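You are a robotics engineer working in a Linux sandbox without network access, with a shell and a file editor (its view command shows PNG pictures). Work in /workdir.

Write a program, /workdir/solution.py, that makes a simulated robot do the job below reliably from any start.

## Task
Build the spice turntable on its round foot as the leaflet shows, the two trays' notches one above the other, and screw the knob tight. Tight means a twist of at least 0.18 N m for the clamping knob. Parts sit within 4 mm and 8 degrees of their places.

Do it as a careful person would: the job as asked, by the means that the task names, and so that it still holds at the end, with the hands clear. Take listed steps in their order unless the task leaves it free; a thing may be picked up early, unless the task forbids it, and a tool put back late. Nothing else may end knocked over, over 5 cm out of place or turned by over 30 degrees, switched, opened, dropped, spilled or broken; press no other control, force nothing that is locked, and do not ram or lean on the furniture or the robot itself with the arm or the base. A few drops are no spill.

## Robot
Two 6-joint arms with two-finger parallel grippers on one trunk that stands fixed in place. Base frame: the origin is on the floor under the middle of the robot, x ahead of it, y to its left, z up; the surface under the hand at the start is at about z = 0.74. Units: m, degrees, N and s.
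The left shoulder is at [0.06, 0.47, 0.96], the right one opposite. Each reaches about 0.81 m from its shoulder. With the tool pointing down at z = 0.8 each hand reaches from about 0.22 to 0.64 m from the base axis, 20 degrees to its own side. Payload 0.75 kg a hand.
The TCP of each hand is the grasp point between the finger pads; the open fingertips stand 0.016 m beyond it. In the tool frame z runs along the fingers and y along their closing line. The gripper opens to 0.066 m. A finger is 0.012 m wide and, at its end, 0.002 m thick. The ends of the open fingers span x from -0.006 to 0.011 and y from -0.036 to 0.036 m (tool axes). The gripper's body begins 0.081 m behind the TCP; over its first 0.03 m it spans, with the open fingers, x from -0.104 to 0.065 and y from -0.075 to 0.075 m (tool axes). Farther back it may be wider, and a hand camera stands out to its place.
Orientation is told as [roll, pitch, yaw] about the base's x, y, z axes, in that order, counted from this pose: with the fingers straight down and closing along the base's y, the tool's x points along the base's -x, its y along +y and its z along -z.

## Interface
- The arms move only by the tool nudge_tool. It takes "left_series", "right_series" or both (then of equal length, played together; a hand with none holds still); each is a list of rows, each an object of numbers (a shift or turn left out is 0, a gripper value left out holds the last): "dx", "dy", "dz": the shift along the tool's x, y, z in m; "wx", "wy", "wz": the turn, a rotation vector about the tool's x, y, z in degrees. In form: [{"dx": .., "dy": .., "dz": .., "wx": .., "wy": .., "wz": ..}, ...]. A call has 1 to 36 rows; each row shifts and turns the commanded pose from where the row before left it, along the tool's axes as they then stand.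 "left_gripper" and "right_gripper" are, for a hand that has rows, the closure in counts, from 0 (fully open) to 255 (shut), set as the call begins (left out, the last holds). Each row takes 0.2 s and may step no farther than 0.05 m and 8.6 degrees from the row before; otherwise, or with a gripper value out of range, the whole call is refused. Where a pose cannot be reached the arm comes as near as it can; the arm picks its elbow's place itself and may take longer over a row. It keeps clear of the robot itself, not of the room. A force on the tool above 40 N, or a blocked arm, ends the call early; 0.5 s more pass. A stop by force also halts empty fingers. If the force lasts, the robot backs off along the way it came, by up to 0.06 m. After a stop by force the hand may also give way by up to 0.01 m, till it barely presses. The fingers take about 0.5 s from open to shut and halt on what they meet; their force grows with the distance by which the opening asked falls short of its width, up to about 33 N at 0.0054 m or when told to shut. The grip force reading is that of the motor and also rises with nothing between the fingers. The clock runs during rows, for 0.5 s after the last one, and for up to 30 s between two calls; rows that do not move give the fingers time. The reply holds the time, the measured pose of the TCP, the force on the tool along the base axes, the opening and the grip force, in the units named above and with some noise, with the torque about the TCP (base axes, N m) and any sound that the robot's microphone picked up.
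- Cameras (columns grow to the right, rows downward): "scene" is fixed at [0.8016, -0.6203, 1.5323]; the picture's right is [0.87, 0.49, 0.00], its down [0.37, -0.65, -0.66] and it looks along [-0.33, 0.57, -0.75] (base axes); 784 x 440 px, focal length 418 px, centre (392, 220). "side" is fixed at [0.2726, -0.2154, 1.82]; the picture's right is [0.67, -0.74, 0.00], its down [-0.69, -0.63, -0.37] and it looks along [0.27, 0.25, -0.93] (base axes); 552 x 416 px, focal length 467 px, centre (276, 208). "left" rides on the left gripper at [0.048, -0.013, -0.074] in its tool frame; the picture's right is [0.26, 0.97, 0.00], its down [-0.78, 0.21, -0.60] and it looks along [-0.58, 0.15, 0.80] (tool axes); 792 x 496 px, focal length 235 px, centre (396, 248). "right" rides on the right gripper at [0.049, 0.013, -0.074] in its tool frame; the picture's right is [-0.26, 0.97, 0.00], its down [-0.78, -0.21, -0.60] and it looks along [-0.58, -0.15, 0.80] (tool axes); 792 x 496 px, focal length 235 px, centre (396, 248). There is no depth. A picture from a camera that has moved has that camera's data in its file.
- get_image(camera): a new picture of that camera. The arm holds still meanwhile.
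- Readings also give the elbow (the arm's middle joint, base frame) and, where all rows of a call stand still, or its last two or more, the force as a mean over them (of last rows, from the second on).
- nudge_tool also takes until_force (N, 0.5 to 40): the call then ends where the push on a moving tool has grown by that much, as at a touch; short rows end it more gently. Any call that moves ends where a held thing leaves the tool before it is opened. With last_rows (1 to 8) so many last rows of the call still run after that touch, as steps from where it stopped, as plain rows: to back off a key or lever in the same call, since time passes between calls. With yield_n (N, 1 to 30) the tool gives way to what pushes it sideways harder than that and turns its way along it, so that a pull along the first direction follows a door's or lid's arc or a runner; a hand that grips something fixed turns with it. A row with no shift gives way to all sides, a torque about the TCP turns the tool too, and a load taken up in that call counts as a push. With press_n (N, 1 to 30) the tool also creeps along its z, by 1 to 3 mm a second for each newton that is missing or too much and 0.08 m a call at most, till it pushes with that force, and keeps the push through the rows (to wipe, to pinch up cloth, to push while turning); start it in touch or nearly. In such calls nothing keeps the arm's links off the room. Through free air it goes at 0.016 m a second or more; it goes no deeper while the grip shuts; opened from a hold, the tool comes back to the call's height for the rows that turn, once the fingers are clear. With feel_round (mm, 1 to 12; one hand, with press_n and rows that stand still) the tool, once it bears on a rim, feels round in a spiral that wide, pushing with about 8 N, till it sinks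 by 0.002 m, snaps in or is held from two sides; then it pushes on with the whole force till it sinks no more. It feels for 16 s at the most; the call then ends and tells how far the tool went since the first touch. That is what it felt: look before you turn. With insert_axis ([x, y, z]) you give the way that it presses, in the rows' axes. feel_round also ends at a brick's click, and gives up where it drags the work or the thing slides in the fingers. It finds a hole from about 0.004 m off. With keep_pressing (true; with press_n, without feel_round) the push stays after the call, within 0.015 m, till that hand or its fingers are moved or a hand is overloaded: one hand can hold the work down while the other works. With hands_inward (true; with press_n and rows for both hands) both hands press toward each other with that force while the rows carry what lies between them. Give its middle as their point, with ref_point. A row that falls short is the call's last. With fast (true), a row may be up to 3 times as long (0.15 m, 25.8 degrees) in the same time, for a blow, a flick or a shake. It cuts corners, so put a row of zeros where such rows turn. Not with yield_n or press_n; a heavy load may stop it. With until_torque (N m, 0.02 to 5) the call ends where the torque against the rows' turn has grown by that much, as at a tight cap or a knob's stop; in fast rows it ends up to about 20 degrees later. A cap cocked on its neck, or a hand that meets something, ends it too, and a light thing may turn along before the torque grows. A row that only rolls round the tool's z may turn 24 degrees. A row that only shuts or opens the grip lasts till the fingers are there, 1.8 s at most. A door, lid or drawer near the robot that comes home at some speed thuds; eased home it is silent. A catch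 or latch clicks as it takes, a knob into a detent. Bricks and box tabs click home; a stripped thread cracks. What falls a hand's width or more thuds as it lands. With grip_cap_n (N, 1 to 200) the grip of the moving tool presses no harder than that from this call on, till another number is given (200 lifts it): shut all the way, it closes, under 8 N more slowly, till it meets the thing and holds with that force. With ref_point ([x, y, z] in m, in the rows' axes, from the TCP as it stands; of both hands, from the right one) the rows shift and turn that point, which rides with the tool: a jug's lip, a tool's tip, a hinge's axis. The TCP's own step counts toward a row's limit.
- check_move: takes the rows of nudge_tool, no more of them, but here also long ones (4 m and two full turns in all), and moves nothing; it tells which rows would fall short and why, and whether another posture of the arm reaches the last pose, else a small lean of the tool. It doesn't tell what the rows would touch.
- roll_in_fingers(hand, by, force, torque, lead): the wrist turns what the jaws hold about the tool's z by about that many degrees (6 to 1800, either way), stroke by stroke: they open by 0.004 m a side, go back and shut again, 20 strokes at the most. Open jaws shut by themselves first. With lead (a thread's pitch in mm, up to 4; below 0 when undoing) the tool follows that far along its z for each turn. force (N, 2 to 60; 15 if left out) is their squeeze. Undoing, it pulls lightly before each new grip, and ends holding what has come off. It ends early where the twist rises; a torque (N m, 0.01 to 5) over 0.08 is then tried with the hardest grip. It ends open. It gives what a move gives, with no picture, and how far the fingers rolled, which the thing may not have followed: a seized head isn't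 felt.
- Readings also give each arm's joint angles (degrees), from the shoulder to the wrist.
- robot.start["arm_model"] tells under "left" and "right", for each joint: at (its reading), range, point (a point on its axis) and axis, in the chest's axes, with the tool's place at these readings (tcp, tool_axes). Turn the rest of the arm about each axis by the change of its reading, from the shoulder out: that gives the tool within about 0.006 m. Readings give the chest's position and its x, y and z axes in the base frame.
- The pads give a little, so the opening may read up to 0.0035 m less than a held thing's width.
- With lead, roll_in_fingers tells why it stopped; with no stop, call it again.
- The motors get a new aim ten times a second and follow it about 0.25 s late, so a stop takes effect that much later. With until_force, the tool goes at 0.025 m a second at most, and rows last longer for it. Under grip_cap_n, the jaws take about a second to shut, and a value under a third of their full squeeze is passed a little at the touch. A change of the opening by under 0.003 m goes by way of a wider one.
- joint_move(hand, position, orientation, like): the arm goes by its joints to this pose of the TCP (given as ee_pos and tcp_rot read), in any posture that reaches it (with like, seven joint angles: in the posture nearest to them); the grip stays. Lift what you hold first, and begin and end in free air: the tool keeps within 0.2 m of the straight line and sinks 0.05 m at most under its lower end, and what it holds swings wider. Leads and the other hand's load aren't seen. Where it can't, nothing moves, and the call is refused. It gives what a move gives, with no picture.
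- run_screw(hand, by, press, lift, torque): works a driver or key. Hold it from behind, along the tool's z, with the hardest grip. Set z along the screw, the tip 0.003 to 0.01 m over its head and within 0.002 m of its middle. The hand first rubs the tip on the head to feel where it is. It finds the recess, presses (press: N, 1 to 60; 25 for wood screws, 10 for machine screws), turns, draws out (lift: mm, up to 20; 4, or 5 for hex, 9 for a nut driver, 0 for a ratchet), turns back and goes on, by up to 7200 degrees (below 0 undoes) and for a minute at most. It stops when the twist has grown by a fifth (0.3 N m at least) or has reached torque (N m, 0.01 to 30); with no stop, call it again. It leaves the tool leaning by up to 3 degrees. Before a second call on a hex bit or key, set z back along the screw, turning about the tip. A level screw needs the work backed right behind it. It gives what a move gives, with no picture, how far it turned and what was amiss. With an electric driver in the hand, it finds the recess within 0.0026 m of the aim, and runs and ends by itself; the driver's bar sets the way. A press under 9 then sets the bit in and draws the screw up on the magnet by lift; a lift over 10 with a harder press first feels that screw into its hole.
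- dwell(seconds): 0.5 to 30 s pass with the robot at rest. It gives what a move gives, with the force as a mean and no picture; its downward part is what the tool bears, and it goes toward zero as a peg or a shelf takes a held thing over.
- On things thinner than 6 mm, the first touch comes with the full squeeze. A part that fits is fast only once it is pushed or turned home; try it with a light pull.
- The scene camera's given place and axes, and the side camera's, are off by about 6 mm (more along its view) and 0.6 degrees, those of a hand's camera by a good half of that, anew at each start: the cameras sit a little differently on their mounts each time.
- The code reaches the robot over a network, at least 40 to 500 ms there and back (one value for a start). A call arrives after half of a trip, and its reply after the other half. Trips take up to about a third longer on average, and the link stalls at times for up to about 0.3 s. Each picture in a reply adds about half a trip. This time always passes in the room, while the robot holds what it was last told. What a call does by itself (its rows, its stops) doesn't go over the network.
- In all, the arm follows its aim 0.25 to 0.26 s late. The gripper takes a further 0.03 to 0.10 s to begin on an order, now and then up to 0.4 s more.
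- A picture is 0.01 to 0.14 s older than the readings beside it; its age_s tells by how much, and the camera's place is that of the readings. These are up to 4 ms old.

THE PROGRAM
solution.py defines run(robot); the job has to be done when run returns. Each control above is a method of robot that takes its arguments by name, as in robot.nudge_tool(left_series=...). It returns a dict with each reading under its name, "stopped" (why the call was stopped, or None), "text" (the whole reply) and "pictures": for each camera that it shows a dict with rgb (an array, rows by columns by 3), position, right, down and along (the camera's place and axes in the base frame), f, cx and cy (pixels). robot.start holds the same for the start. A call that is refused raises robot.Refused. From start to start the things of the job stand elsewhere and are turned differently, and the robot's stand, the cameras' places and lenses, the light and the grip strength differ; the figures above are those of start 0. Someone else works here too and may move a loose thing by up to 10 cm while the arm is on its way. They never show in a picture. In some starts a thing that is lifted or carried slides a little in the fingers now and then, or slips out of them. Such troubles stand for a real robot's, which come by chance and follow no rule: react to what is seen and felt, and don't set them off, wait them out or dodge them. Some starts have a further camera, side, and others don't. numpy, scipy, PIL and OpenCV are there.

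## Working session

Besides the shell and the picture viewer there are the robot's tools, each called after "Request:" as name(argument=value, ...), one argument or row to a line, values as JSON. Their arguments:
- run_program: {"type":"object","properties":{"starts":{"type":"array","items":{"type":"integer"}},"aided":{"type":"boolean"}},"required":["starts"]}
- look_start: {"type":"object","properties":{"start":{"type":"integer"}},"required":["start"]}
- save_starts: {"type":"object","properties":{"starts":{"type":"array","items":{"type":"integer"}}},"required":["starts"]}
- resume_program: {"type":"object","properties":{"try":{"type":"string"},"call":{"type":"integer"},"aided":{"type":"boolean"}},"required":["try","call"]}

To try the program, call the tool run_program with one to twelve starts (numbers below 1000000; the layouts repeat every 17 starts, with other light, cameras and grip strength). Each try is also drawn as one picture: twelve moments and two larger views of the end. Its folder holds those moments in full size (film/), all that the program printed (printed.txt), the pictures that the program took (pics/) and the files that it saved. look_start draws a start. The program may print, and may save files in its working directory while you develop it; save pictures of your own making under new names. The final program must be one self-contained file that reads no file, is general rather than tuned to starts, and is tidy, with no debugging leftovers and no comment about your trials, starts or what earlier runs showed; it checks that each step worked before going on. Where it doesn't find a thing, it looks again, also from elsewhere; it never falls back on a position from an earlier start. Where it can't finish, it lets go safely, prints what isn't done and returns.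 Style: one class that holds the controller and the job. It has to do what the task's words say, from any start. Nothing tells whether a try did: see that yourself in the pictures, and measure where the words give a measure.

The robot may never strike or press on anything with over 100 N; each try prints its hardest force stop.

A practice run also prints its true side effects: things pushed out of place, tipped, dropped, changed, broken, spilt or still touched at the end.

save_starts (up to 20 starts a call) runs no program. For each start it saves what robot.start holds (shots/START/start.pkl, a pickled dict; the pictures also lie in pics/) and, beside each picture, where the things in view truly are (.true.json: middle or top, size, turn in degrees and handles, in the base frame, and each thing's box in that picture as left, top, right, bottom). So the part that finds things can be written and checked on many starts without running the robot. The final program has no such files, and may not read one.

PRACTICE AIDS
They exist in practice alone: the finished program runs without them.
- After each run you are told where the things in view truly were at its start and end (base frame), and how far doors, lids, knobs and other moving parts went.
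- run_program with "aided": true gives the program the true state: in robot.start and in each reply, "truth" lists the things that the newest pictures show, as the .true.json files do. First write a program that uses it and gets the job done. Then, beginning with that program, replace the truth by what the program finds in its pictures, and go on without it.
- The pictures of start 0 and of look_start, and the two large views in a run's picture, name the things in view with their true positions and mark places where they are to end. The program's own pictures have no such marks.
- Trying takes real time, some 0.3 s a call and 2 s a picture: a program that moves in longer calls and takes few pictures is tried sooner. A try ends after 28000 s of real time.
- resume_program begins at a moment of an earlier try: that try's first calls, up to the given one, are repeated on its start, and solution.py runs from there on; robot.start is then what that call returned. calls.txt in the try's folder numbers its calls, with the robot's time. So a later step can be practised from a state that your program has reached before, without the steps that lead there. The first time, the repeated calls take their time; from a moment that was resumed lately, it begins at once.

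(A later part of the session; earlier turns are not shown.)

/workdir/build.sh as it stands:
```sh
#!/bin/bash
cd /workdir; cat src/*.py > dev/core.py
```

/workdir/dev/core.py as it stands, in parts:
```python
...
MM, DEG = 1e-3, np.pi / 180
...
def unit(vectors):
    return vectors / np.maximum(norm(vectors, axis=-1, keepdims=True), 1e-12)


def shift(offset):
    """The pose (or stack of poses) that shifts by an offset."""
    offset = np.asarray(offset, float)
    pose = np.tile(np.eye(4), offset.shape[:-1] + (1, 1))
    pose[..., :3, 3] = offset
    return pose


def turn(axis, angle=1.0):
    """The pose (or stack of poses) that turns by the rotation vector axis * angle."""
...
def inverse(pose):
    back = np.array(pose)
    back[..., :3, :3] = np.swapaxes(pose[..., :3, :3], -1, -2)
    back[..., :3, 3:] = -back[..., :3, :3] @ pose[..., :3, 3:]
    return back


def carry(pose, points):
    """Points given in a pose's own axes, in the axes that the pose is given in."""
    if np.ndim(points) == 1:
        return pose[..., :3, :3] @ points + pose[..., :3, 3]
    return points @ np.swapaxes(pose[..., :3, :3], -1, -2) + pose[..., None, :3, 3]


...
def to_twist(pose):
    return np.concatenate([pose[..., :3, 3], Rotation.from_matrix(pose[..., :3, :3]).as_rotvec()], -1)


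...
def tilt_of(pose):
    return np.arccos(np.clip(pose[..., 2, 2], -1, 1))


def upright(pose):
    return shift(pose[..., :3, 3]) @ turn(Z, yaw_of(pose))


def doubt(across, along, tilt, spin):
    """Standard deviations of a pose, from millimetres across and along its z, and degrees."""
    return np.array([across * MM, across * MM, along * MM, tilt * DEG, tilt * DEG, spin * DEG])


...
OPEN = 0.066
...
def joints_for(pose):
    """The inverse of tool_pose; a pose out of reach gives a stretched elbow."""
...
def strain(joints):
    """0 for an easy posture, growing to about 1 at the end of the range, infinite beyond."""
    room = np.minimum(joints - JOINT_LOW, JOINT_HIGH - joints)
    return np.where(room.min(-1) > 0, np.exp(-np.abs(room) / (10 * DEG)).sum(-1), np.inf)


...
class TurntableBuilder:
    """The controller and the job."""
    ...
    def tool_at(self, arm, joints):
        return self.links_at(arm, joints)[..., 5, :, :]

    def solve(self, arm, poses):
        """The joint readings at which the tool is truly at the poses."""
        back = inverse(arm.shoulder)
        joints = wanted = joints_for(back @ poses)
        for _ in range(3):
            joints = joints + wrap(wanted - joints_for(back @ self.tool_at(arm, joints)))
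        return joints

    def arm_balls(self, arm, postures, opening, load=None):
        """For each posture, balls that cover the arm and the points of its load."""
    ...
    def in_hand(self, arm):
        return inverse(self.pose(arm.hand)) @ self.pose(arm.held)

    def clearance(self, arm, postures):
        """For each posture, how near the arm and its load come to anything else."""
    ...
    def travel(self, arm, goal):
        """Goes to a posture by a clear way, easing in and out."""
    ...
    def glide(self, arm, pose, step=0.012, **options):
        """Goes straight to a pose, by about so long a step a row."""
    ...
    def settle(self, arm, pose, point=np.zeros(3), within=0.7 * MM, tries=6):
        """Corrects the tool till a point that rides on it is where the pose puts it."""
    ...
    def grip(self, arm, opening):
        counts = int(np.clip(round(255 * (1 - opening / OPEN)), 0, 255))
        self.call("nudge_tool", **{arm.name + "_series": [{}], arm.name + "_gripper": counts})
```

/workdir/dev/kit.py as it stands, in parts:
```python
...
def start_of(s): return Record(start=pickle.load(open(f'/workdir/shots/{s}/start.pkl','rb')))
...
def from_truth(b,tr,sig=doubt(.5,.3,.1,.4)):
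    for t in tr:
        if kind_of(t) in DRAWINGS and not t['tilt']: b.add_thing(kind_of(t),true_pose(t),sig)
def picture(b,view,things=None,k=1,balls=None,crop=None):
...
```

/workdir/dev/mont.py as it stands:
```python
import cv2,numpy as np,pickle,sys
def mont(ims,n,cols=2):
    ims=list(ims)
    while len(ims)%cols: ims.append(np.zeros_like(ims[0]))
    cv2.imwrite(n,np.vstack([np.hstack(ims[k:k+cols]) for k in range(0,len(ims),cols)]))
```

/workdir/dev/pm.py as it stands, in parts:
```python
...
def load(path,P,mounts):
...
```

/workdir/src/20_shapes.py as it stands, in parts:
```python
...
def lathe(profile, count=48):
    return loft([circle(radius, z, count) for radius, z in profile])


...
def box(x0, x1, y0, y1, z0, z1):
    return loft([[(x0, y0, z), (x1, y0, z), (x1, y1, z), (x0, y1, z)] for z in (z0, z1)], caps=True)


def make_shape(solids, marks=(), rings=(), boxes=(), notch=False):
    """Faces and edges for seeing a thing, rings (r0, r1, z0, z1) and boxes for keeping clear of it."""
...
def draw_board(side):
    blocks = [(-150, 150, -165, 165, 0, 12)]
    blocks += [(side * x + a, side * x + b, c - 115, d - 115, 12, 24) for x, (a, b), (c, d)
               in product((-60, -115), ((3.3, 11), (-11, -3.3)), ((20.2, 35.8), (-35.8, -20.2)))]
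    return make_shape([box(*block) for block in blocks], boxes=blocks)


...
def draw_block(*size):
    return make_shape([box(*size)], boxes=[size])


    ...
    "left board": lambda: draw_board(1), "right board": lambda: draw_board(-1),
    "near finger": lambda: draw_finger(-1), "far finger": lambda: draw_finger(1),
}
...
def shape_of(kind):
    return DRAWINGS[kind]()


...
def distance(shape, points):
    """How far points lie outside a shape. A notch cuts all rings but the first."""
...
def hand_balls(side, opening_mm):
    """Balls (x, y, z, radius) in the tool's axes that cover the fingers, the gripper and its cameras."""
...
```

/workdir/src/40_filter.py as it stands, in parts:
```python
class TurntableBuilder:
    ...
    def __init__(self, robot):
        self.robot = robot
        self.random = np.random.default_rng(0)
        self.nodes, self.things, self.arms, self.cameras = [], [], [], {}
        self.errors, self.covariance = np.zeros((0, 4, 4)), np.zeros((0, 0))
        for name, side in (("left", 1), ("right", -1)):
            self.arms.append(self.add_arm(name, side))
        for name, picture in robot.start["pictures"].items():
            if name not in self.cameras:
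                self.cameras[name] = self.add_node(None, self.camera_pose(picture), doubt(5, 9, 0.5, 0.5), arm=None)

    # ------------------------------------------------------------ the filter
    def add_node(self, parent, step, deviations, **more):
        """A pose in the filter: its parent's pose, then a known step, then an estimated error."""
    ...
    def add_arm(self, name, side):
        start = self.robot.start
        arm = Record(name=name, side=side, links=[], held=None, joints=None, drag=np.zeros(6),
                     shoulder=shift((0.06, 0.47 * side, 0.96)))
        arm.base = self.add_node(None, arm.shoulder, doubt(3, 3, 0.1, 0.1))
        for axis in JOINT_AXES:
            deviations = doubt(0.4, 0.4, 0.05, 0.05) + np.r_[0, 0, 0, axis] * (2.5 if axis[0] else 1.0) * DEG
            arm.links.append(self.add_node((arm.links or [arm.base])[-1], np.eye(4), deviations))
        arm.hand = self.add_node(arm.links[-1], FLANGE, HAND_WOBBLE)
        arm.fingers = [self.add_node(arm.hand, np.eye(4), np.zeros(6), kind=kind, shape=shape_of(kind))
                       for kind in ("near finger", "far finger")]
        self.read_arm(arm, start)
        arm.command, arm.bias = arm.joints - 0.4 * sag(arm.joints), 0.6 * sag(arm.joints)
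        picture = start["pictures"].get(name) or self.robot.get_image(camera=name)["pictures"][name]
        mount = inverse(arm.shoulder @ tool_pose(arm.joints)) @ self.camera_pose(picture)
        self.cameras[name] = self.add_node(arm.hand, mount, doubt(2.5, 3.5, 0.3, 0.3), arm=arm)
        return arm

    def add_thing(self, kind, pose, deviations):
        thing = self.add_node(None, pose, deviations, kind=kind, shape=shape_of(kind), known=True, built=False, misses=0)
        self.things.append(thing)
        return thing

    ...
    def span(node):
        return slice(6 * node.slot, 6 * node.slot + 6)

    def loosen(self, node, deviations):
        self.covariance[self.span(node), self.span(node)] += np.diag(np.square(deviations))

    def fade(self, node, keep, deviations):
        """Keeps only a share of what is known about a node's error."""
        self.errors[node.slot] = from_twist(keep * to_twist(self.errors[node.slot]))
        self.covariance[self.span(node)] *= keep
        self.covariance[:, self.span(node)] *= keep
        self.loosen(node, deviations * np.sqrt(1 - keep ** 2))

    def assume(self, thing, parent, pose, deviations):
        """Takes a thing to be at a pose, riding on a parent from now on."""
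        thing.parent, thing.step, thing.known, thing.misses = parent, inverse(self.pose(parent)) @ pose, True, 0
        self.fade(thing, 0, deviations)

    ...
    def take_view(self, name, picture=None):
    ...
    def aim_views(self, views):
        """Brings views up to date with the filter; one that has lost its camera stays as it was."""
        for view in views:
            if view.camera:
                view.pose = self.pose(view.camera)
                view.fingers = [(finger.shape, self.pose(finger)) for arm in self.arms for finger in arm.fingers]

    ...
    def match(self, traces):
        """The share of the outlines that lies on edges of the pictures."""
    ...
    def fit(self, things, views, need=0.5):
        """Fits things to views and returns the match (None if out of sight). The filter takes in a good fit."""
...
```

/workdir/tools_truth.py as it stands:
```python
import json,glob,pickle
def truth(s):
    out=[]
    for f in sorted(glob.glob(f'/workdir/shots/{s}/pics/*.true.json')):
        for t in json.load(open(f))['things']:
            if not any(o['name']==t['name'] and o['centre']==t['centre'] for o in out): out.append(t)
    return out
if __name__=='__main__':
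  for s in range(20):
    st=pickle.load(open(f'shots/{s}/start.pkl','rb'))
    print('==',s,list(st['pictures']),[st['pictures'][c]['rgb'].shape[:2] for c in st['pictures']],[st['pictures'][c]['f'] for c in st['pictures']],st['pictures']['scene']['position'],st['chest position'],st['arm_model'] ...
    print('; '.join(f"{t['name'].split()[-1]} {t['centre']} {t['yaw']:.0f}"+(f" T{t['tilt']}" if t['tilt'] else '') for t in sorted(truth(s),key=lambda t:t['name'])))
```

View /workdir/v/a.png

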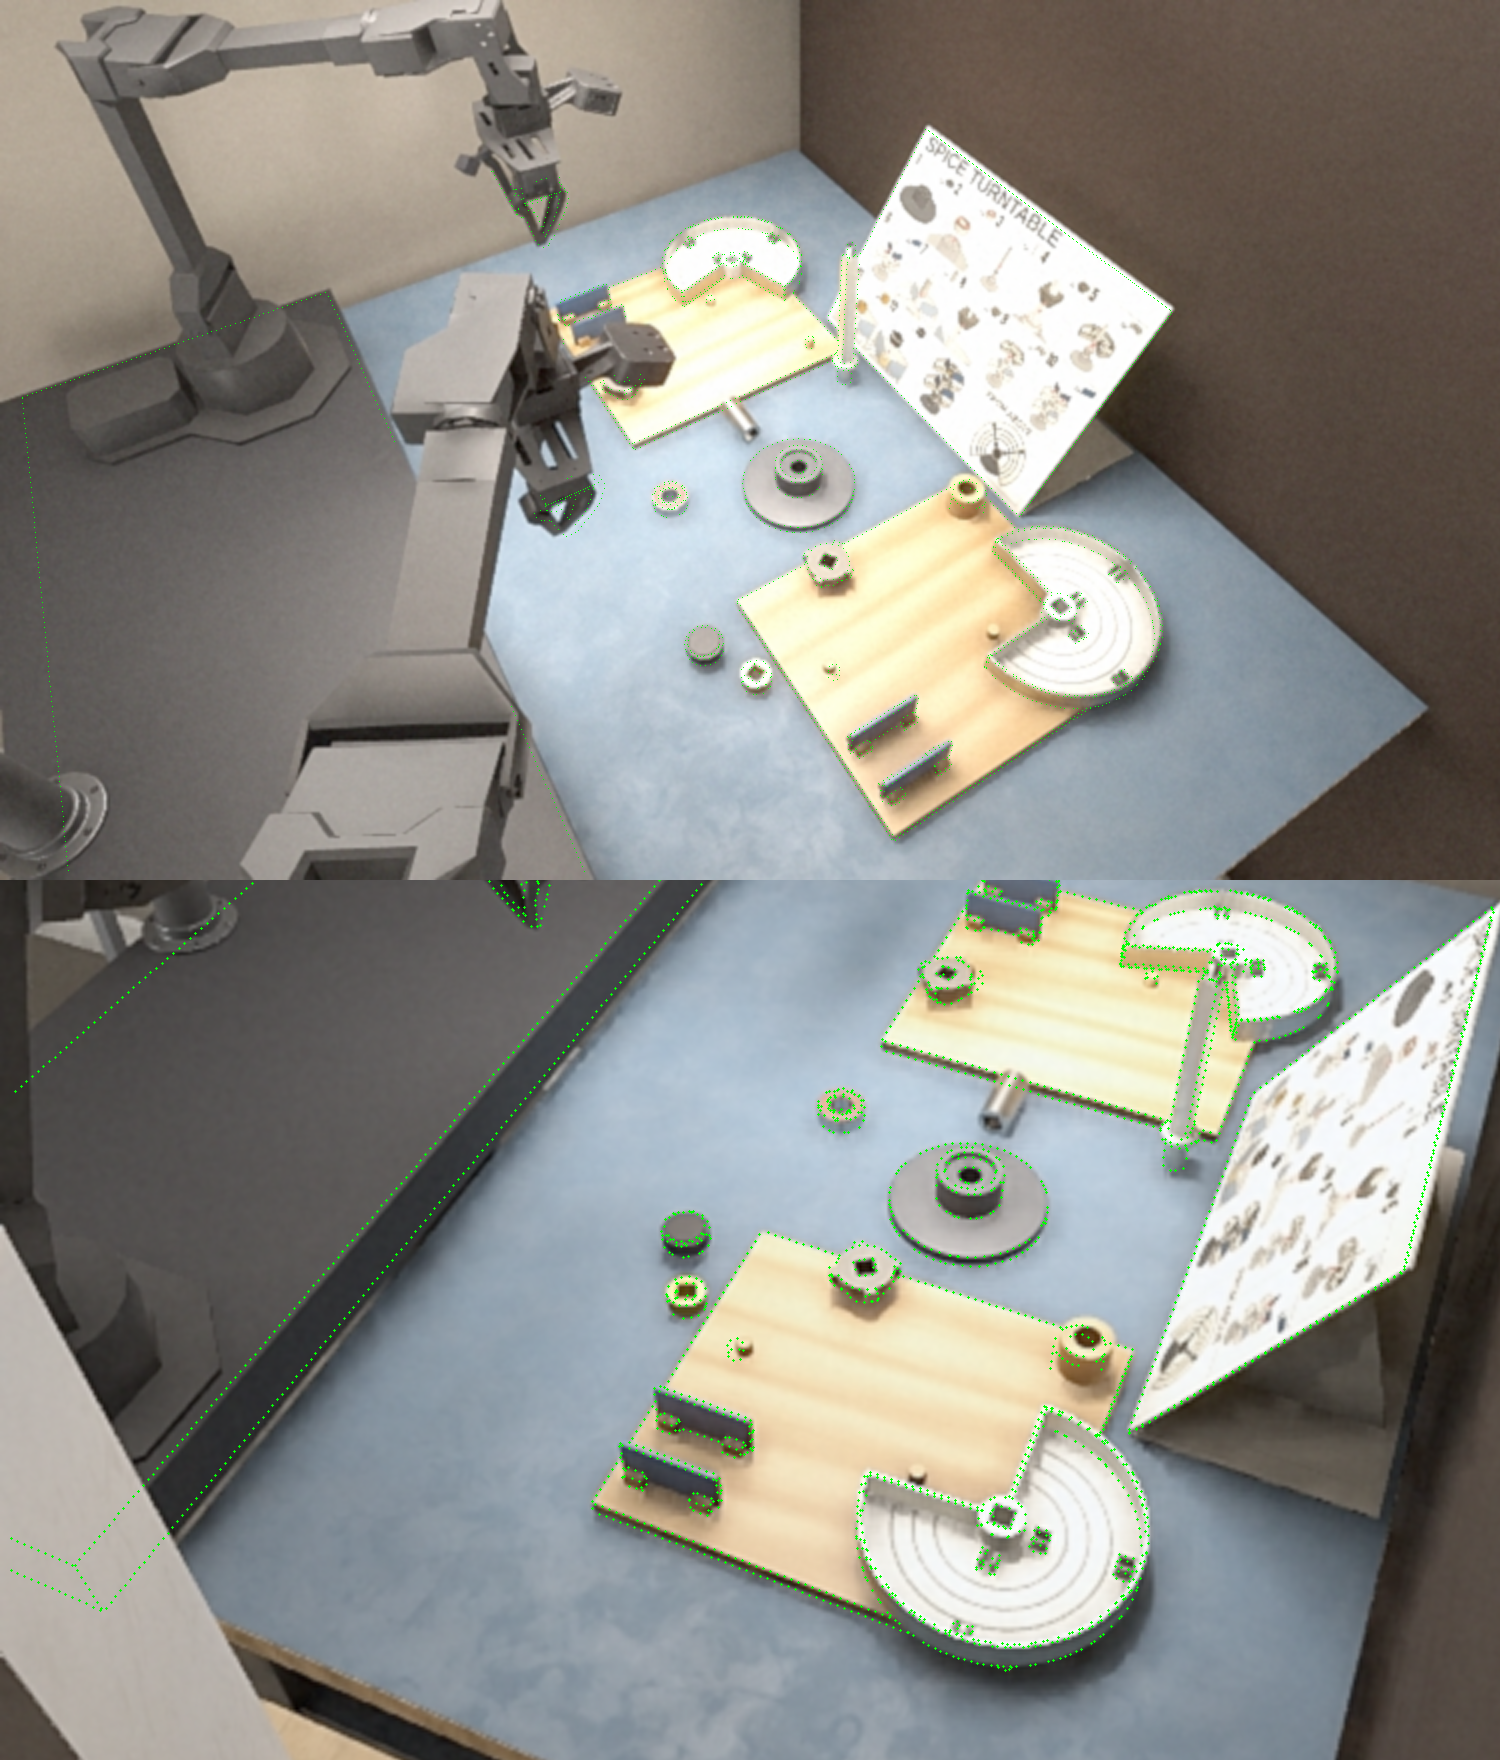

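```bash
cd /workdir; python - <<'EOF'
import re
p='src/20_shapes.py'; s=open(p).read()
s=s.replace('''    return make_shape([box(*block) for block in blocks], boxes=blocks)
''','''    pegs = [(-35, 50, 6.5, 25), (119, 125, 6.5, 25), (56, -125, 6.5, 25)] if side > 0 else \\
        [(35, 50, 6.5, 25), (-10, -120, 6.5, 25), (-110, 130, 19.5, 47)]
    return make_shape([box(*block) for block in blocks] + [lathe([(0, 12), (r, 12), (r, z), (0, z)], 16) + (x, y, 0)
                                                           for x, y, r, z in pegs],
                      boxes=blocks + [(x - r, x + r, y - r, y + r, 12, z) for x, y, r, z in pegs])
''')
s=s.replace('''    "near finger"''','''    "leaflet": lambda: draw_block(0, 297, -210, 210, -2, 0), "stand": lambda: draw_block(-300, 170, -600, 600, -60, 0),
    "near finger"''')
open(p,'w').write(s)
p='src/40_filter.py'; s=open(p).read()
s=s.replace('''        arm.fingers = [''','''        arm.pinch = self.add_node(arm.hand, shift(PINCH), np.zeros(6))
        arm.fingers = [''')
s=s.replace("doubt(5, 9, 0.5, 0.5), arm=None)\n","doubt(5, 11, 0.5, 0.5), arm=None)\n        self.add_thing(\"stand\", shift(0.833 * Z), doubt(2, 2, 0.1, 0.1))\n")
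open(p,'w').write(s)
EOF
cat > src/35_tables.py <<'EOF'
# ---------------------------------------------------------------- ways to hold the parts

HAND_WOBBLE = doubt(0.5, 0.5, 0.12, 0.15)
GRIP_PLAY = np.array([1 * MM, 0.4 * MM, 1 * MM, 1.2 * DEG, 2.5 * DEG, 1.5 * DEG])
GOOD_MATCH, FAIR_MATCH = 0.58, 0.45
PINCH = np.array([3 * MM, 0, 11 * MM])
POINTING_DOWN = turn(Y, np.pi)

# Width between the fingers and heights of the grip (mm), its headings and best lean (degrees),
# how often the part repeats round its axis, and whether it may go in upside down.
PARTS = {
    "foot": Record(width=58, heights=[31], headings=range(0, 360, 15), lean=20, repeats=24, flips=False),
    "bearing": Record(width=44, heights=[13], headings=range(0, 360, 15), lean=15, repeats=24, flips=True),
    "pole": Record(width=16, heights=[165, 140, 195, 110], headings=range(0, 360, 90), lean=35, repeats=4, flips=False),
    "support": Record(width=48, heights=[20], headings=range(5, 360, 10), lean=30, repeats=4, flips=False),
    "tray": Record(width=34, heights=[14], headings=range(0, 360, 5), lean=30, repeats=1, flips=False),
    "divider": Record(width=5, heights=[22], headings=(0, 180), lean=25, repeats=2, flips=True),
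    "tube": Record(width=29, heights=[48, 30, 12], headings=range(5, 360, 10), lean=30, repeats=4, flips=True),
    "collar": Record(width=32, heights=[10, 6], headings=range(5, 360, 10), lean=25, repeats=4, flips=True),
    "knob": Record(width=41, heights=[13], headings=range(0, 360, 15), lean=0, repeats=24, flips=False),
}


def alike(kind):
    """The poses, in a part's own axes, in which it looks and fits the same."""
    part = PARTS[kind]
    poses = turn(Z, np.arange(part.repeats) * 2 * np.pi / part.repeats)
    return np.r_[poses, poses @ shift(shape_of(kind).height * Z) @ turn(X, np.pi)] if part.flips else poses


@lru_cache(None)
def grasps_of(kind, side):
    """The tool's poses on a part that touch it with the pads alone, and a cost for each."""
    part, shape = PARTS[kind], shape_of(kind)
    leans = [*range(-60, -20, 15), -20, -10, *range(0, 61, 5), 70, 80]
    rank, heading, lean = np.array(list(product(range(len(part.heights)), part.headings, leans))).T
    poses = (shift(np.outer(np.take(part.heights, rank), Z * MM)) @ turn(Z, heading * DEG) @ turn(Y, -lean * DEG)
             @ POINTING_DOWN @ shift(-PINCH))
    costs = 0.3 * rank + np.minimum(((lean - part.lean) / 22) ** 2, 1 + np.abs(lean - part.lean) / 30)
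    fits = np.ones(len(poses), bool)
    for extra, back, least in ((0, 0, -0.6), (5, 0, 1), (5, 12, 1), (5, 25, 1)):
        balls = hand_balls(side, part.width + extra)
        points = carry(poses @ shift(-back * MM * Z), balls[:, :3])
        gaps = distance(shape, points.reshape(-1, 3)).reshape(len(poses), -1) - balls[:, 3]
        fits &= gaps.min(1) > least * MM
    poses, costs = poses[fits], costs[fits]
    return (np.r_[poses, alike(kind)[part.repeats] @ poses], np.r_[costs, costs]) if part.flips else (poses, costs)


EOF
sed -i 's/heights=\[48, 30, 12\]/heights=[48, 32]/; s/heights=\[10, 6\]/heights=[10]/' src/35_tables.py
cat > src/45_look.py <<'EOF'
    def find_mount(self, arm, view):
        """Finds how a hand's camera sits from the fingers in its picture."""
        camera, deviations = self.cameras[arm.name], doubt(2.4, 2.6, 0.3, 0.3)
        for need, ahead in product((0.62, 0.55, 0.5), (0, 4, -4, 8, -8, 12, -12, 16, -16)):
            self.fade(camera, 0, deviations)
            self.errors[camera.slot] = shift(ahead * MM * Z)
            self.aim_views([view])
            if self.fit(arm.fingers, [view], need) >= need:
                self.loosen(camera, doubt(0.3, 0.3, 0.2, 0.2))
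                self.fit(arm.fingers, [view], need)
                return True
        self.fade(camera, 0, deviations)
        return False

    def follow(self, thing, views):
        """Fits a thing where it is thought to be, else a little aside. Returns the match."""
        quality = self.fit([thing], views, GOOD_MATCH)
        if quality is not None and quality < GOOD_MATCH:
            covariance, need = self.covariance.copy(), max(GOOD_MATCH, quality + 0.15)
            if any(thing is arm.held for arm in self.arms):
                self.loosen(thing.parent, 3 * GRIP_PLAY)
            else:
                self.loosen(thing, doubt(3, 0.3, 0.3, 3))
            looser = self.fit([thing], views, need) or 0
            if looser >= need:
                return looser
            self.covariance = covariance
            if quality >= FAIR_MATCH:
                return self.fit([thing], views, FAIR_MATCH)
        return quality

    def take_in(self, view):
        """Fits all known things in a view, the plainest first, and notes how well each one showed."""
        traces = self.trace([thing for thing in self.things if thing.known and thing.kind != "stand"], [view])
        view.matches = {}
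        for trace in traces:
            spread = np.sqrt(np.trace(self.covariance[self.span(trace.thing), self.span(trace.thing)][:3, :3]))
            trace.rank = len(trace.local) * trace.gap / (1 + spread / (2 * MM))
        for trace in sorted(traces, key=lambda t: -t.rank):
            view.matches[trace.thing.slot] = self.follow(trace.thing, [view]) or 0
        return view

    def look(self, name):
        for arm in self.arms:
            if arm.held:
                self.loosen(arm.pinch, 0.3 * GRIP_PLAY)
        return self.take_in(self.take_view(name))

    def sees(self, arm, thing):
        return self.look(arm.name).matches.get(thing.slot, 0) >= FAIR_MATCH

EOF
cat > src/60_handling.py <<'EOF'
    # ------------------------------------------------------------ planning a transfer

    def room(self, arm, poses, opening, thing):
        """How near the empty hand, at each of the poses, comes to anything but the thing."""
        postures = self.solve(arm, poses.reshape(-1, 4, 4))
        return self.gaps(self.arm_balls(arm, postures, opening), [thing]).min(1).reshape(poses.shape[:-2])

    def plan_transfer(self, thing, goals, goal_costs=0.0, entry=0.0, drop=0.0, arms=None):
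        """The easiest arm, grasp and goal for setting a thing down from an entry height, or None.

        The thing may be let go above its goal by up to the drop, where it slides the rest of the way.
        """
        best, goal_costs = None, np.broadcast_to(goal_costs, len(goals))
        opening = min(PARTS[thing.kind].width * MM + 0.009, OPEN)
        heights = np.unique(np.r_[np.arange(0, drop + MM, 0.01), np.linspace(drop, entry + 0.015, 3)])
        backs = shift(np.outer([0, -0.015, -0.04], Z))[:, None]
        for arm in arms or self.arms:
            grasps, costs = grasps_of(thing.kind, arm.side)
            costs = costs + strain(self.solve(arm, self.pose(thing) @ grasps @ backs)).mean(0)
            grasps, costs = grasps[np.isfinite(costs)], costs[np.isfinite(costs)]
            if not len(grasps):
                continue
            costs = costs + self.crowding(self.room(arm, self.pose(thing) @ grasps @ backs, opening, thing).min(0))
            totals = costs[:, None] + goal_costs
            tools = goals @ grasps[:, None]
            ideal = strain(joints_for(inverse(arm.shoulder) @ shift(np.outer(heights[[0, -1]], Z))[:, None, None] @ tools))
            order = np.argsort(totals + ideal.mean(0), axis=None)[:np.isfinite(totals + ideal.mean(0)).sum()]
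            for first in range(0, min(len(order), 1200), 40):
                grasp, goal = np.unravel_index(order[first:first + 40], totals.shape)
                if best and totals[grasp[0], goal[0]] + ideal[:, grasp[0], goal[0]].mean() > best.cost:
                    break
                way = shift(np.outer(heights, Z))[:, None] @ tools[grasp, goal]
                rooms = np.minimum.accumulate(self.room(arm, way, opening, thing)[::-1])[::-1]
                letting_go = heights <= drop + MM
                rooms = np.minimum(rooms[letting_go], self.room(arm, way[letting_go] @ backs[1], opening, thing))
                cost = (totals[grasp, goal] + strain(self.solve(arm, way)).max(0)
                        + self.crowding(rooms) + heights[letting_go, None] / 0.025)
                level, k = np.unravel_index(cost.argmin(), cost.shape)
                if cost[level, k] < (best.cost if best else np.inf):
                    best = Record(cost=cost[level, k], arm=arm, thing=thing, grasp=grasps[grasp[k]],
                                  goal=goals[goal[k]], entry=entry, drop=heights[level])
        return best

    @staticmethod
    def crowding(rooms):
        return np.where(rooms > 1.2 * MM, 1.5 * np.exp(-np.abs(rooms) / (4 * MM)), np.inf)

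    # ------------------------------------------------------------ taking up and setting down

    def best_opening(self, arm, tool, thing):
        """The opening that leaves the fingers most room round a thing."""
        openings = np.minimum(PARTS[thing.kind].width * MM + np.array([0.022, 0.016, 0.012, 0.009, 0.006]), OPEN)
        postures = self.solve(arm, tool @ shift(np.outer([0, -0.015], Z)))
        rooms = [self.gaps(self.arm_balls(arm, postures, opening)).min() for opening in openings]
        return openings[np.argmax(np.minimum(rooms, 6 * MM) + 0.03 * openings)]

    def pick(self, plan):
        """Takes a thing up and sees how it sits in the fingers."""
        arm, thing = plan.arm, plan.thing
        opening = self.best_opening(arm, self.pose(thing) @ plan.grasp, thing)
        self.grip(arm, max(opening, 0.045))
        self.travel(arm, self.posture_near(arm, self.pose(thing) @ plan.grasp @ shift(-0.04 * Z)))
        for back in (0.03, 0):
            if not self.sees(arm, thing):
                raise RuntimeError(f"the {thing.kind} is not where it was")
            if not back and opening < 0.045:
                self.grip(arm, opening)
            self.settle(arm, self.pose(thing) @ plan.grasp @ shift(-0.03 * Z), PINCH, 1.5 * MM, 3)
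        self.settle(arm, self.pose(thing) @ plan.grasp, PINCH, 0.9 * MM, 4)
        self.grip(arm, 0)
        if abs(arm.width - PARTS[thing.kind].width * MM + 1.2 * MM) > 2.8 * MM:
            self.grip(arm, opening)
            raise RuntimeError(f"the fingers missed the {thing.kind}")
        arm.held = thing
        self.fade(arm.pinch, 0, GRIP_PLAY)
        self.assume(thing, arm.pinch, self.pose(thing), doubt(0.3, 0.1, 0.1, 0.1))
        self.look(arm.name)
        self.glide(arm, shift(0.03 * Z) @ self.pose(arm.hand), 0.008)
        self.loosen(arm.pinch, GRIP_PLAY)
        if not self.sees(arm, thing):
            raise RuntimeError(f"the {thing.kind} is not seen in the hand")

    def posture_near(self, arm, tool):
        """A posture a little above and behind a pose, as far off as the arm reaches well."""
        inward = unit((arm.shoulder - tool)[:3, 3] * (1, 1, 0))
        poses = np.array([shift(up * Z + back * inward) @ tool for up, back in ((0.03, 0.01), (0.02, 0.025), (0.01, 0.01), (0, 0))])
        postures = self.solve(arm, poses)
        return postures[np.argmin(strain(postures) + 0.5 * np.arange(4) + 4 * self.crowding(self.clearance(arm, postures) / 2))]

    def tool_for(self, arm, pose):
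        """Where the tool has to be for its load to be at a pose."""
        return pose @ inverse(self.in_hand(arm))

    def line_up(self, arm, anchor, seat, height, within):
        """Brings the load's lower end to a height over its seat on the anchor, by sight."""
        for _ in range(5):
            self.look(arm.name)
            tool = self.tool_for(arm, shift(height * Z) @ self.pose(anchor) @ seat)
            lowest = arm.held.shape.height * Z * (tilt_of(self.pose(arm.held)) > np.pi / 2)
            point = carry(self.in_hand(arm), lowest)
            if self.settle(arm, tool, point, 1.3 * within, 1):
                return
            self.settle(arm, tool, point, within)

    def let_go(self, arm, anchor, pose, deviations):
        thing = arm.held
        self.grip(arm, self.best_opening(arm, self.pose(arm.hand), thing))
        arm.held = None
        self.assume(thing, anchor, pose, deviations)
        self.glide(arm, self.pose(arm.hand) @ shift(-0.035 * Z))

    def set_down(self, plan):
        arm, thing = plan.arm, plan.thing
        self.travel(arm, self.posture_near(arm, self.tool_for(arm, shift(0.015 * Z) @ plan.goal)))
        self.line_up(arm, None, plan.goal, 0.01, 3 * MM)
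        self.glide(arm, self.tool_for(arm, shift(-2 * MM * Z) @ plan.goal), 3 * MM, free=False)
        pose = upright(self.pose(thing))
        pose[2, 3] = plan.goal[2, 3]
        self.let_go(arm, None, pose, doubt(3, 0.2, 0.1, 3))
        self.look(arm.name)

EOF
cat > dev/harness.py <<'EOF'
from kit import *
import traceback
U=doubt(1,1,1,1)
class Counter:
    def __init__(s,r): s.r=r; s.start=r.start; s.Refused=r.Refused; s.n=0; s.t=0; s.f=open('calls.pkl','wb'); s.truth=r.start.get('truth')
    def __getattr__(s,k):
        def f(**a):
            s.n+=1; r=getattr(s.r,k)(**a); s.t=r.get('t',s.t); s.truth=r.get('truth') or s.truth
            pickle.dump((s.n,k,a,{**r,'pictures':{c:{**p,'rgb':None} for c,p in (r.get('pictures') or {}).items()}}),s.f); s.f.flush()
            if k!='get_image':
                ex=[l for l in r['text'].split('\n') if not l.startswith(('left_','right_','t:','chest')) and 'joints allow' not in l]
                if ex or r['stopped']: print('   !!',s.n,k,r['stopped'],ex)
            return r
        return f
class Dev(TurntableBuilder):
    def say(s,*a): print(f'[{s.robot.n} {s.robot.t:.0f}s]',*a); sys.stdout.flush()
    def take_in(s,v):
        super().take_in(v); a=v.camera.arm
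        s.say('look',v.name,' '.join(f"{s.nodes[k].kind[:4]}{'*' if a and a.held is s.nodes[k] else '+' if s.nodes[k].built else ''}{int(q*100)}" for k,q in v.matches.items()),
              np.round(to_twist(s.errors[a.pinch.slot])/U,1) if a and a.held else '')
        cv2.imwrite(f'o{s.robot.n:04d}.jpg',picture(s,v)); return v
    def drive(s,arm,path,**k):
        want=s.tool_at(arm,path[-1]); p0=s.pose(arm.hand); ok=super().drive(arm,path,**k); M=s.pose(arm.hand)
        s.say(' ',arm.name[0],len(path),'by',np.round((want-p0)[:3,3]*1e3,1),'err',np.round((M-want)[:3,3]*1e3,1),round(norm(to_twist(inverse(want)@M)[3:])/DEG,1),'F',arm.force,'w',round(arm.width*1e3,1)); return ok
    def plan_transfer(s,thing,*a,**k):
        t=time.time(); p=super().plan_transfer(thing,*a,**k)
        s.say('plan',thing.kind,p and (p.arm.name,round(float(p.cost),1),'lean',round(float(np.arctan2(-p.grasp[2,0],-p.grasp[2,2])/DEG)),'drop',float(p.drop)),f'{time.time()-t:.1f}s'); return p
    def checkpoint(s,name):
        s.say('=== checkpoint',name); pickle.dump({k:v for k,v in s.__dict__.items() if k not in('robot','views')},open(f'ck{s.robot.n}.pkl','wb'))
def main(robot,job,resume=None,cls=Dev):
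    out=sys.stdout; sys.stdout=open('out.txt','w'); t=time.time()
    try:
        if resume:
            b=cls.__new__(cls); b.__dict__.update(pickle.load(open(resume,'rb'))); b.robot=Counter(robot)
        else: b=cls(Counter(robot))
        job(b)
    except Exception: traceback.print_exc(file=sys.stdout)
    print('real',round(time.time()-t),'cpu',round(time.process_time())); sys.stdout.flush(); sys.stdout=out
def seed(b):
    from_truth(b,b.robot.start['truth'],doubt(1,.2,.1,.5)); pics=b.robot.start['pictures']
    rb=[t for t in b.things if t.kind=='right board'][0]
    b.add_thing('leaflet',shift(b.pose(rb)[:3,3]+(.183,.284,.0056))@turn(Y,-60*DEG),doubt(3,3,.3,.3))
    for arm in b.arms: print(b.find_mount(arm,b.take_view(arm.name,pics[arm.name])))
    for n,p in pics.items(): b.take_in(b.take_view(n,p))
def get(b,k): return [t for t in b.things if t.kind==k and not t.built][0]
def park(b,arm): b.travel(arm,b.solve(arm,shift((.33,.36*arm.side,.98))@turn(Z,-35*DEG*arm.side)@turn(Y,-10*DEG)@POINTING_DOWN))
def tr(b,*names): 
    b.robot.get_image(camera='scene'); print('TRUTH',[(t['name'].split()[-1],t['centre'],t['yaw'],t['tilt']) for t in b.robot.truth if t['name'].split()[-1] in names])
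EOF
cat > solution.py <<'EOF'
import sys;sys.path.insert(0,'/workdir/dev')
from harness import *
def job(b):
    seed(b)
    for arm in b.arms: park(b,arm); b.look(arm.name)
    foot=get(b,'foot')
    p=b.plan_transfer(foot,shift((.31,-.015,.74))@alike('foot')); b.pick(p); b.set_down(p); foot.built=True
    b.checkpoint('foot'); last=p.arm
    t=get(b,'bearing'); p=b.plan_transfer(t,b.pose(foot)@shift(.040*Z)@alike('bearing'),entry=.006); a=p.arm
    if a is not last: park(b,last)
    seat=inverse(b.pose(foot))@p.goal; b.pick(p)
    b.travel(a,b.posture_near(a,b.tool_for(a,shift(.02*Z)@p.goal)))
    b.line_up(a,foot,seat,.010,.5*MM); b.checkpoint('over')
    for h in (.003,-.002,-.01):
        b.glide(a,b.tool_for(a,shift(h*Z)@b.pose(foot)@seat),2*MM,free=False); b.loosen(foot,doubt(1,0,0,0)); b.look(a.name); print(to_twist(inverse(b.pose(foot)@seat)@b.pose(t))/U)
    b.glide(a,b.pose(a.hand),free=False)
    b.let_go(a,foot,b.pose(t),doubt(1,2,2,1)); t.built=True; b.look(a.name); print(to_twist(inverse(b.pose(foot)@seat)@b.pose(t))/U); tr(b,'foot','bearing'); b.checkpoint('bearing')
def run(robot): main(robot,job)
EOF
./build.sh; cd dev; python -c "
from kit import *
for k in PARTS:
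    t=time.time(); g,c=grasps_of(k,1); print(k,len(g),round(time.time()-t,1),sorted(set(np.round(np.arctan2(-g[:,2,0],-g[:,2,2])/DEG).astype(int).tolist()))[::3])
g,c=grasps_of('tray',1); print(sorted(set(np.round(np.arctan2(-g[:,0,1],g[:,1,1])/DEG%360).astype(int).tolist())))
"
```

```text
foot 480 0.1 [-60, -20, 5, 20, 35, 50, 70]
bearing 960 0.0 [-180, -165, -150, -135, -120, -60, -20, 5, 20, 35, 50, 70, 135, 170]
pole 284 0.1 [-60, -20, 5, 20, 35, 50, 70]
support 168 0.2 [-60, -20, 5, 20, 35, 50, 70]
tray 189 1.2 [-30, 0, 15, 30, 45]
divider 80 0.0 [-180, -165, -150, -135, -120, -60, -20, 5, 20, 35, 50, 70, 135, 170]
tube 2880 0.1 [-180, -165, -150, -135, -120, -60, -20, 5, 20, 35, 50, 70, 135, 170]
collar 1440 0.1 [-180, -165, -150, -135, -120, -60, -20, 5, 20, 35, 50, 70, 135, 170]
knob 480 0.1 [-60, -20, 5, 20, 35, 50, 70]
[30, 35, 40, 45, 50, 55, 100, 120, 125, 130, 135, 140, 145, 150, 170, 215, 220, 225, 230, 235, 240, 305, 310, 315, 320, 325]
```

Request:
run_program(
  starts=[0],
  aided=true,
)

```text
start 0: the program ran to its end; ended at 10 s after 4 calls; force stops 0; side effects: none; picture: runs/008_start0/film.png
truly, at the start (base frame, m): turntable foot middle [0.634, 0.018, 0.763], turned 6.0 degrees; ball bearing middle [0.418, 0.02, 0.748], turned 94.0 degrees; turntable pole middle [0.501, 0.046, 0.855], turned 167.0 degrees; tray support middle [0.645, 0.173, 0.753], turned -138.0 degrees; tray divider middle [0.453, 0.408, 0.771], turned 6.0 degrees; tray divider middle [0.447, 0.463, 0.771], turned 6.0 degrees; turntable tray middle [0.62, 0.4, 0.765], turned -84.0 degrees; spacer tube middle [0.539, 0.139, 0.77], turned -105.0 degrees; tray support middle [0.437, -0.204, 0.765], turned -176.0 degrees; tray divider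 middle [0.48, -0.285, 0.771], turned 0.0 degrees; tray divider middle [0.48, -0.34, 0.771], turned 0.0 degrees; turntable tray middle [0.645, -0.26, 0.765], turned -180.0 degrees; top collar middle [0.457, 0.152, 0.748], turned -17.0 degrees; clamping knob middle [0.52, -0.117, 0.764], turned -94.0 degrees; parts board middle [0.574, 0.36, 0.754], turned -84.0 degrees; parts board middle [0.595, -0.225, 0.764], turned -90.0 degrees
truly, at the end (base frame, m): turntable foot middle [0.634, 0.018, 0.763], turned 6.0 degrees; ball bearing middle [0.418, 0.02, 0.748], turned 94.0 degrees; turntable pole middle [0.501, 0.046, 0.855], turned 167.0 degrees; tray support middle [0.645, 0.173, 0.753], turned -138.0 degrees; tray divider middle [0.453, 0.408, 0.771], turned 6.0 degrees; tray divider middle [0.447, 0.463, 0.771], turned 6.0 degrees; turntable tray middle [0.62, 0.4, 0.765], turned -84.0 degrees; spacer tube middle [0.539, 0.139, 0.77], turned -105.0 degrees; tray support middle [0.437, -0.204, 0.765], turned -176.0 degrees; tray divider middle [0.48, -0.285, 0.771], turned 0.0 degrees; tray divider middle [0.48, -0.34, 0.771], turned 0.0 degrees; turntable tray middle [0.645, -0.26, 0.765], turned -180.0 degrees; top collar middle [0.457, 0.152, 0.748], turned -17.0 degrees; clamping knob middle [0.52, -0.117, 0.764], turned -94.0 degrees; parts board middle [0.574, 0.36, 0.754], turned -84.0 degrees; parts board middle [0.595, -0.225, 0.764], turned -90.0 degrees
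```

```bash
cd /workdir; cat runs/008_start0/out.txt
```

```text
True
True
[0 0s] look scene tray60 righ68 tray73 left77 foot80 leaf75 pole71 supp62 bear52 supp55 knob79 divi45 divi51 tube78 divi73 divi84 
[0 0s] look right tray67 righ74 left75 foot77 supp67 bear76 tray52 knob62 leaf93 coll79 divi61 
[0 0s] look left tray67 left85 pole80 coll90 foot90 tube90 righ77 leaf94 divi92 divi91 bear0 
[0 0s] look side tray73 tray75 righ68 left73 leaf77 foot80 pole74 supp68 supp55 divi75 tube69 divi68 coll62 knob47 divi74 divi82 bear66 
[1 5s]   l 10 by [-127.6   40.7   -7.9] err [ 0.   0.6 -1.4] 0.3 F [ 1.9 -1.3  1. ] w 65.9
[2 5s] look left left86 tray72 leaf72 foot76 righ61 divi82 supp64 tube66 divi84 divi71 coll76 divi80 tray63 
[3 9s]   r 12 by [  -0.1 -238.3  -28.5] err [ 0.1  2.1 -1.4] 0.6 F [2.3 1.1 0.5] w 65.9
[4 9s] look right righ70 tray65 leaf90 foot79 left55 supp71 divi63 knob70 divi50 divi74 supp57 divi76 
[4 9s] plan foot None 0.2s
Traceback (most recent call last):
  File "/workdir/dev/harness.py", line 36, in main
    job(b)
    ~~~^^^
  File "solution.py", line 7, in job
    p=b.plan_transfer(foot,shift((.31,-.015,.74))@alike('foot')); b.pick(p); b.set_down(p); foot.built=True
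                                                                  ~~~~~~^^^
  File "/workdir/dev/core.py", line 1025, in pick
    arm, thing = plan.arm, plan.thing
                 ^^^^^^^^
AttributeError: 'NoneType' object has no attribute 'arm'
real 9 cpu 4
```

```bash
cd /workdir/dev; export OMP_NUM_THREADS=1; cat > t3.py <<'EOF'
from kit import *
from tools_truth import truth
for s in range(17):
    b=TurntableBuilder(start_of(s)); from_truth(b,truth(s)); out=[]
    for t in b.things:
        if t.kind not in PARTS: continue
        r=[]
        for arm in b.arms:
            g,c=grasps_of(t.kind,arm.side); backs=shift(np.outer([0,-.015,-.04],Z))[:,None]
            ok=np.isfinite(strain(b.solve(arm,b.pose(t)@g@backs)).mean(0))
            n=np.sum(b.room(arm,b.pose(t)@g[ok]@backs,min(PARTS[t.kind].width*MM+.009,OPEN),t).min(0)>.0012) if ok.any() else 0
            r.append((int(ok.sum()),int(n)))
        if r[0][1]+r[1][1]<12: out.append((t.kind,np.round(b.pose(t)[:2,3],2).tolist(),r))
    print(s,out)
EOF
python t3.py
```

```text
0 [('foot', [0.63, 0.02], [(7, 0), (0, 0)]), ('divider', [0.45, 0.46], [(8, 7), (0, 0)])]
1 [('divider', [0.43, 0.41], [(9, 8), (0, 0)]), ('divider', [0.42, 0.47], [(8, 8), (0, 0)]), ('support', [0.67, -0.16], [(0, 0), (10, 6)])]
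2 [('pole', [0.76, 0.1], [(0, 0), (0, 0)]), ('divider', [0.53, 0.41], [(9, 9), (0, 0)]), ('tray', [0.77, 0.4], [(0, 0), (0, 0)]), ('divider', [0.53, -0.39], [(0, 0), (9, 9)])]
3 [('foot', [0.66, 0.05], [(2, 2), (0, 0)]), ('divider', [0.46, 0.42], [(9, 8), (0, 0)]), ('divider', [0.46, 0.47], [(9, 9), (0, 0)])]
4 [('divider', [0.48, 0.4], [(9, 5), (0, 0)]), ('divider', [0.48, 0.46], [(8, 8), (0, 0)])]
5 [('divider', [0.42, 0.42], [(8, 7), (0, 0)]), ('divider', [0.42, 0.47], [(8, 8), (0, 0)])]
6 [('support', [0.67, 0.13], [(4, 3), (0, 0)]), ('divider', [0.43, 0.45], [(8, 8), (0, 0)]), ('support', [0.59, -0.04], [(0, 0), (8, 0)]), ('tray', [0.72, -0.32], [(0, 0), (0, 0)]), ('knob', [0.61, -0.12], [(0, 0), (81, 1)])]
7 [('foot', [0.66, 0.06], [(9, 6), (0, 0)]), ('divider', [0.48, 0.4], [(9, 9), (0, 0)]), ('divider', [0.48, 0.46], [(8, 8), (0, 0)])]
8 [('divider', [0.48, 0.41], [(9, 9), (0, 0)]), ('divider', [0.48, -0.39], [(0, 0), (11, 11)])]
9 [('divider', [0.47, 0.4], [(9, 9), (0, 0)]), ('divider', [0.47, 0.45], [(8, 8), (0, 0)])]
10 [('divider', [0.43, 0.4], [(9, 9), (0, 0)]), ('divider', [0.43, 0.46], [(8, 7), (0, 0)])]
11 [('divider', [0.48, 0.4], [(9, 9), (0, 0)]), ('divider', [0.48, 0.46], [(8, 8), (0, 0)]), ('tray', [0.72, -0.28], [(0, 0), (7, 7)])]
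12 [('divider', [0.48, 0.41], [(9, 9), (0, 0)]), ('divider', [0.48, 0.46], [(8, 8), (0, 0)]), ('tube', [0.79, 0.31], [(0, 0), (0, 0)])]
13 [('foot', [0.67, 0.07], [(0, 0), (0, 0)]), ('divider', [0.48, 0.4], [(9, 9), (0, 0)]), ('divider', [0.48, 0.46], [(8, 8), (0, 0)]), ('tray', [0.72, -0.34], [(0, 0), (6, 6)])]
14 [('pole', [0.71, 0.01], [(0, 0), (0, 0)]), ('divider', [0.47, 0.41], [(12, 11), (0, 0)]), ('divider', [0.46, 0.47], [(9, 9), (0, 0)])]
15 [('bearing', [0.65, 0.06], [(13, 3), (0, 0)]), ('divider', [0.43, 0.4], [(9, 8), (0, 0)]), ('divider', [0.43, 0.46], [(8, 7), (0, 0)])]
16 [('divider', [0.43, 0.4], [(9, 8), (0, 0)]), ('divider', [0.43, 0.46], [(8, 8), (0, 0)])]
```

```bash
cd /workdir; cp solution.py dev/job1.py; cat > solution.py <<'EOF'
import sys;sys.path.insert(0,'/workdir/dev')
from harness import *
def job(b):
    seed(b); a=b.arms[1]
    def go(q,n=None):
        q=np.array(q)*DEG; n=n or int(np.abs(q-a.joints).max()/(3*DEG))+2
        b.drive(a,np.linspace(a.joints,q,n+1)[1:]); print('      want',q/DEG,'got',a.joints/DEG,'bias',a.bias/DEG)
    park(b,a)
    for q5 in (14,9,6,4):
        go([0,35,-15,0,q5,0]); go([0,35,-15,40,q5,-40],4)
        P=b.pose(a.hand)
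        b.settle(a,shift(.01*Y)@P,tries=3)
    go([0,35,-15,0,30,0])
    for e in (-60,-66,-70,-73):
        go([0,60,e,0,30,0]); P=b.pose(a.hand); b.drive(a,b.solve(a,shift(-.01*Z)@P)[None])
    for s in (66,68,69,69.7): go([0,s,-60,0,20,0])
    go([0,35,-15,0,15,0]); 
    b.drive(a,np.linspace(a.joints,np.array([0,35,-15,0,-20,0])*DEG,13)[1:],free=False); print(b.robot.dwell(seconds=.5)['right_joint angles'])
def run(robot): main(robot,job)
EOF
```

```text
(no output)
```

Request:
run_program(
  starts=[0],
  aided=true,
)

```text
start 0: the program ran to its end; ended at 26 s after 11 calls; force stops 0; side effects: none; picture: runs/009_start0/film.png
truly, at the start (base frame, m): turntable foot middle [0.634, 0.018, 0.763], turned 6.0 degrees; ball bearing middle [0.418, 0.02, 0.748], turned 94.0 degrees; turntable pole middle [0.501, 0.046, 0.855], turned 167.0 degrees; tray support middle [0.645, 0.173, 0.753], turned -138.0 degrees; tray divider middle [0.453, 0.408, 0.771], turned 6.0 degrees; tray divider middle [0.447, 0.463, 0.771], turned 6.0 degrees; turntable tray middle [0.62, 0.4, 0.765], turned -84.0 degrees; spacer tube middle [0.539, 0.139, 0.77], turned -105.0 degrees; tray support middle [0.437, -0.204, 0.765], turned -176.0 degrees; tray divider middle [0.48, -0.285, 0.771], turned 0.0 degrees; tray divider middle [0.48, -0.34, 0.771], turned 0.0 degrees; turntable tray middle [0.645, -0.26, 0.765], turned -180.0 degrees; top collar middle [0.457, 0.152, 0.748], turned -17.0 degrees; clamping knob middle [0.52, -0.117, 0.764], turned -94.0 degrees; parts board middle [0.574, 0.36, 0.754], turned -84.0 degrees; parts board middle [0.595, -0.225, 0.764], turned -90.0 degrees
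truly, at the end (base frame, m): turntable foot middle [0.634, 0.018, 0.763], turned 6.0 degrees; ball bearing middle [0.418, 0.02, 0.748], turned 94.0 degrees; turntable pole middle [0.501, 0.046, 0.855], turned 167.0 degrees; tray support middle [0.645, 0.173, 0.753], turned -138.0 degrees; tray divider middle [0.453, 0.408, 0.771], turned 6.0 degrees; tray divider middle [0.447, 0.463, 0.771], turned 6.0 degrees; turntable tray middle [0.62, 0.4, 0.765], turned -84.0 degrees; spacer tube middle [0.539, 0.139, 0.77], turned -105.0 degrees; tray support middle [0.437, -0.204, 0.765], turned -176.0 degrees; tray divider middle [0.48, -0.285, 0.771], turned 0.0 degrees; tray divider middle [0.48, -0.34, 0.771], turned 0.0 degrees; turntable tray middle [0.645, -0.26, 0.765], turned -180.0 degrees; top collar middle [0.457, 0.152, 0.748], turned -17.0 degrees; clamping knob middle [0.52, -0.117, 0.764], turned -94.0 degrees; parts board middle [0.574, 0.36, 0.754], turned -84.0 degrees; parts board middle [0.595, -0.225, 0.764], turned -90.0 degrees
```

```bash
cd /workdir; tail -n +7 runs/009_start0/out.txt | sed 's/ F \[.*//; s/  */ /g'
```

```text
[1 6s] r 12 by [ -0.5 -238.8 -28.3] err [-1.8 1.8 -1.6] 0.5
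[2 10s] r 19 by [ 398.2 -128.3 -21.3] err [-3.9 2.5 -6.4] 1.5
 want [ 0. 35. -15. 0. 14. 0.] got [ 0.1 34.96 -14.41 1.03 14.85 -0.48] bias [-0.21 0.99 -1.19 -1.03 -0.26 0.31]
[3 12s] r 4 by [ 9.7 30.3 20. ] err [ 0.2 -1.1 -4.2] 0.7
 want [ 0. 35. -15. 40. 14. -40.] got [ 0.07 35.35 -15.09 37.82 13.77 -37.86] bias [-0.26 0.75 -1.13 0.37 -0.1 -1.09]
[4 13s] r 1 by [ 0. 10. 0.] err [0.6 0.7 0.6] 0.5
[5 14s] r 1 by [-0.6 -0.7 -0.6] err [-0.2 1.2 -0.2] 0.4
[6 15s] r 1 by [ 0.2 -1.2 0.2] err [ 0.5 -1.3 0.6] 0.4
[7 18s] r 13 by [ 2.7 -41.7 4.6] err [-0.3 -0.2 -4.5] 0.3
 want [ 0. 35. -15. 0. 9. 0.] got [ -0.15 35.28 -14.63 2.83 8.46 -2.92] bias [-0.09 0.47 -1.21 -2.15 0.11 1.34]
[8 20s] r 4 by [ 4.2 22.4 13.7] err [1.9 3.5 2. ] 0.5
 want [ 0. 35. -15. 40. 9. -40.] got [ 0.26 35.26 -15.9 37.99 9.61 -38.21] bias [-0.27 0.29 -0.58 -0.75 -0.31 0.09]
[9 21s] r 1 by [ 0. 10. 0.] err [ 0.4 -0.3 0.9] 0.2
[10 24s] r 13 by [ -1.3 -36.2 -3. ] err [-1.4 0.3 -3.4] 0.8
 want [ 0. 35. -15. 0. 6. 0.] got [ -0.14 35. -14.53 4.5 5.94 -3.96] bias [-0.14 0.29 -0.85 -2.61 -0.24 1.96]
[11 26s] r 4 by [ 4.2 15.5 10. ] err [0.2 0.7 0.9] 0.3
 want [ 0. 35. -15. 40. 6. -40.] got [ 0.18 34.96 -15.18 35.95 5.95 -35.94] bias [-0.27 0.32 -0.73 -1.21 -0.2 0.56]
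Traceback (most recent call last):
 File "/workdir/dev/harness.py", line 36, in main
 job(b)
 ~~~^^^
 File "solution.py", line 12, in job
 b.settle(a,shift(.01*Y)@P,tries=3)
 ~~~~~~~~^^^^^^^^^^^^^^^^^^^^^^^^^^
 File "/workdir/dev/core.py", line 960, in settle
 self.glide(arm, pose)
 ~~~~~~~~~~^^^^^^^^^^^
 File "/workdir/dev/core.py", line 950, in glide
 raise RuntimeError(f"the {arm.name} arm does not reach")
RuntimeError: the right arm does not reach
real 13 cpu 3
```

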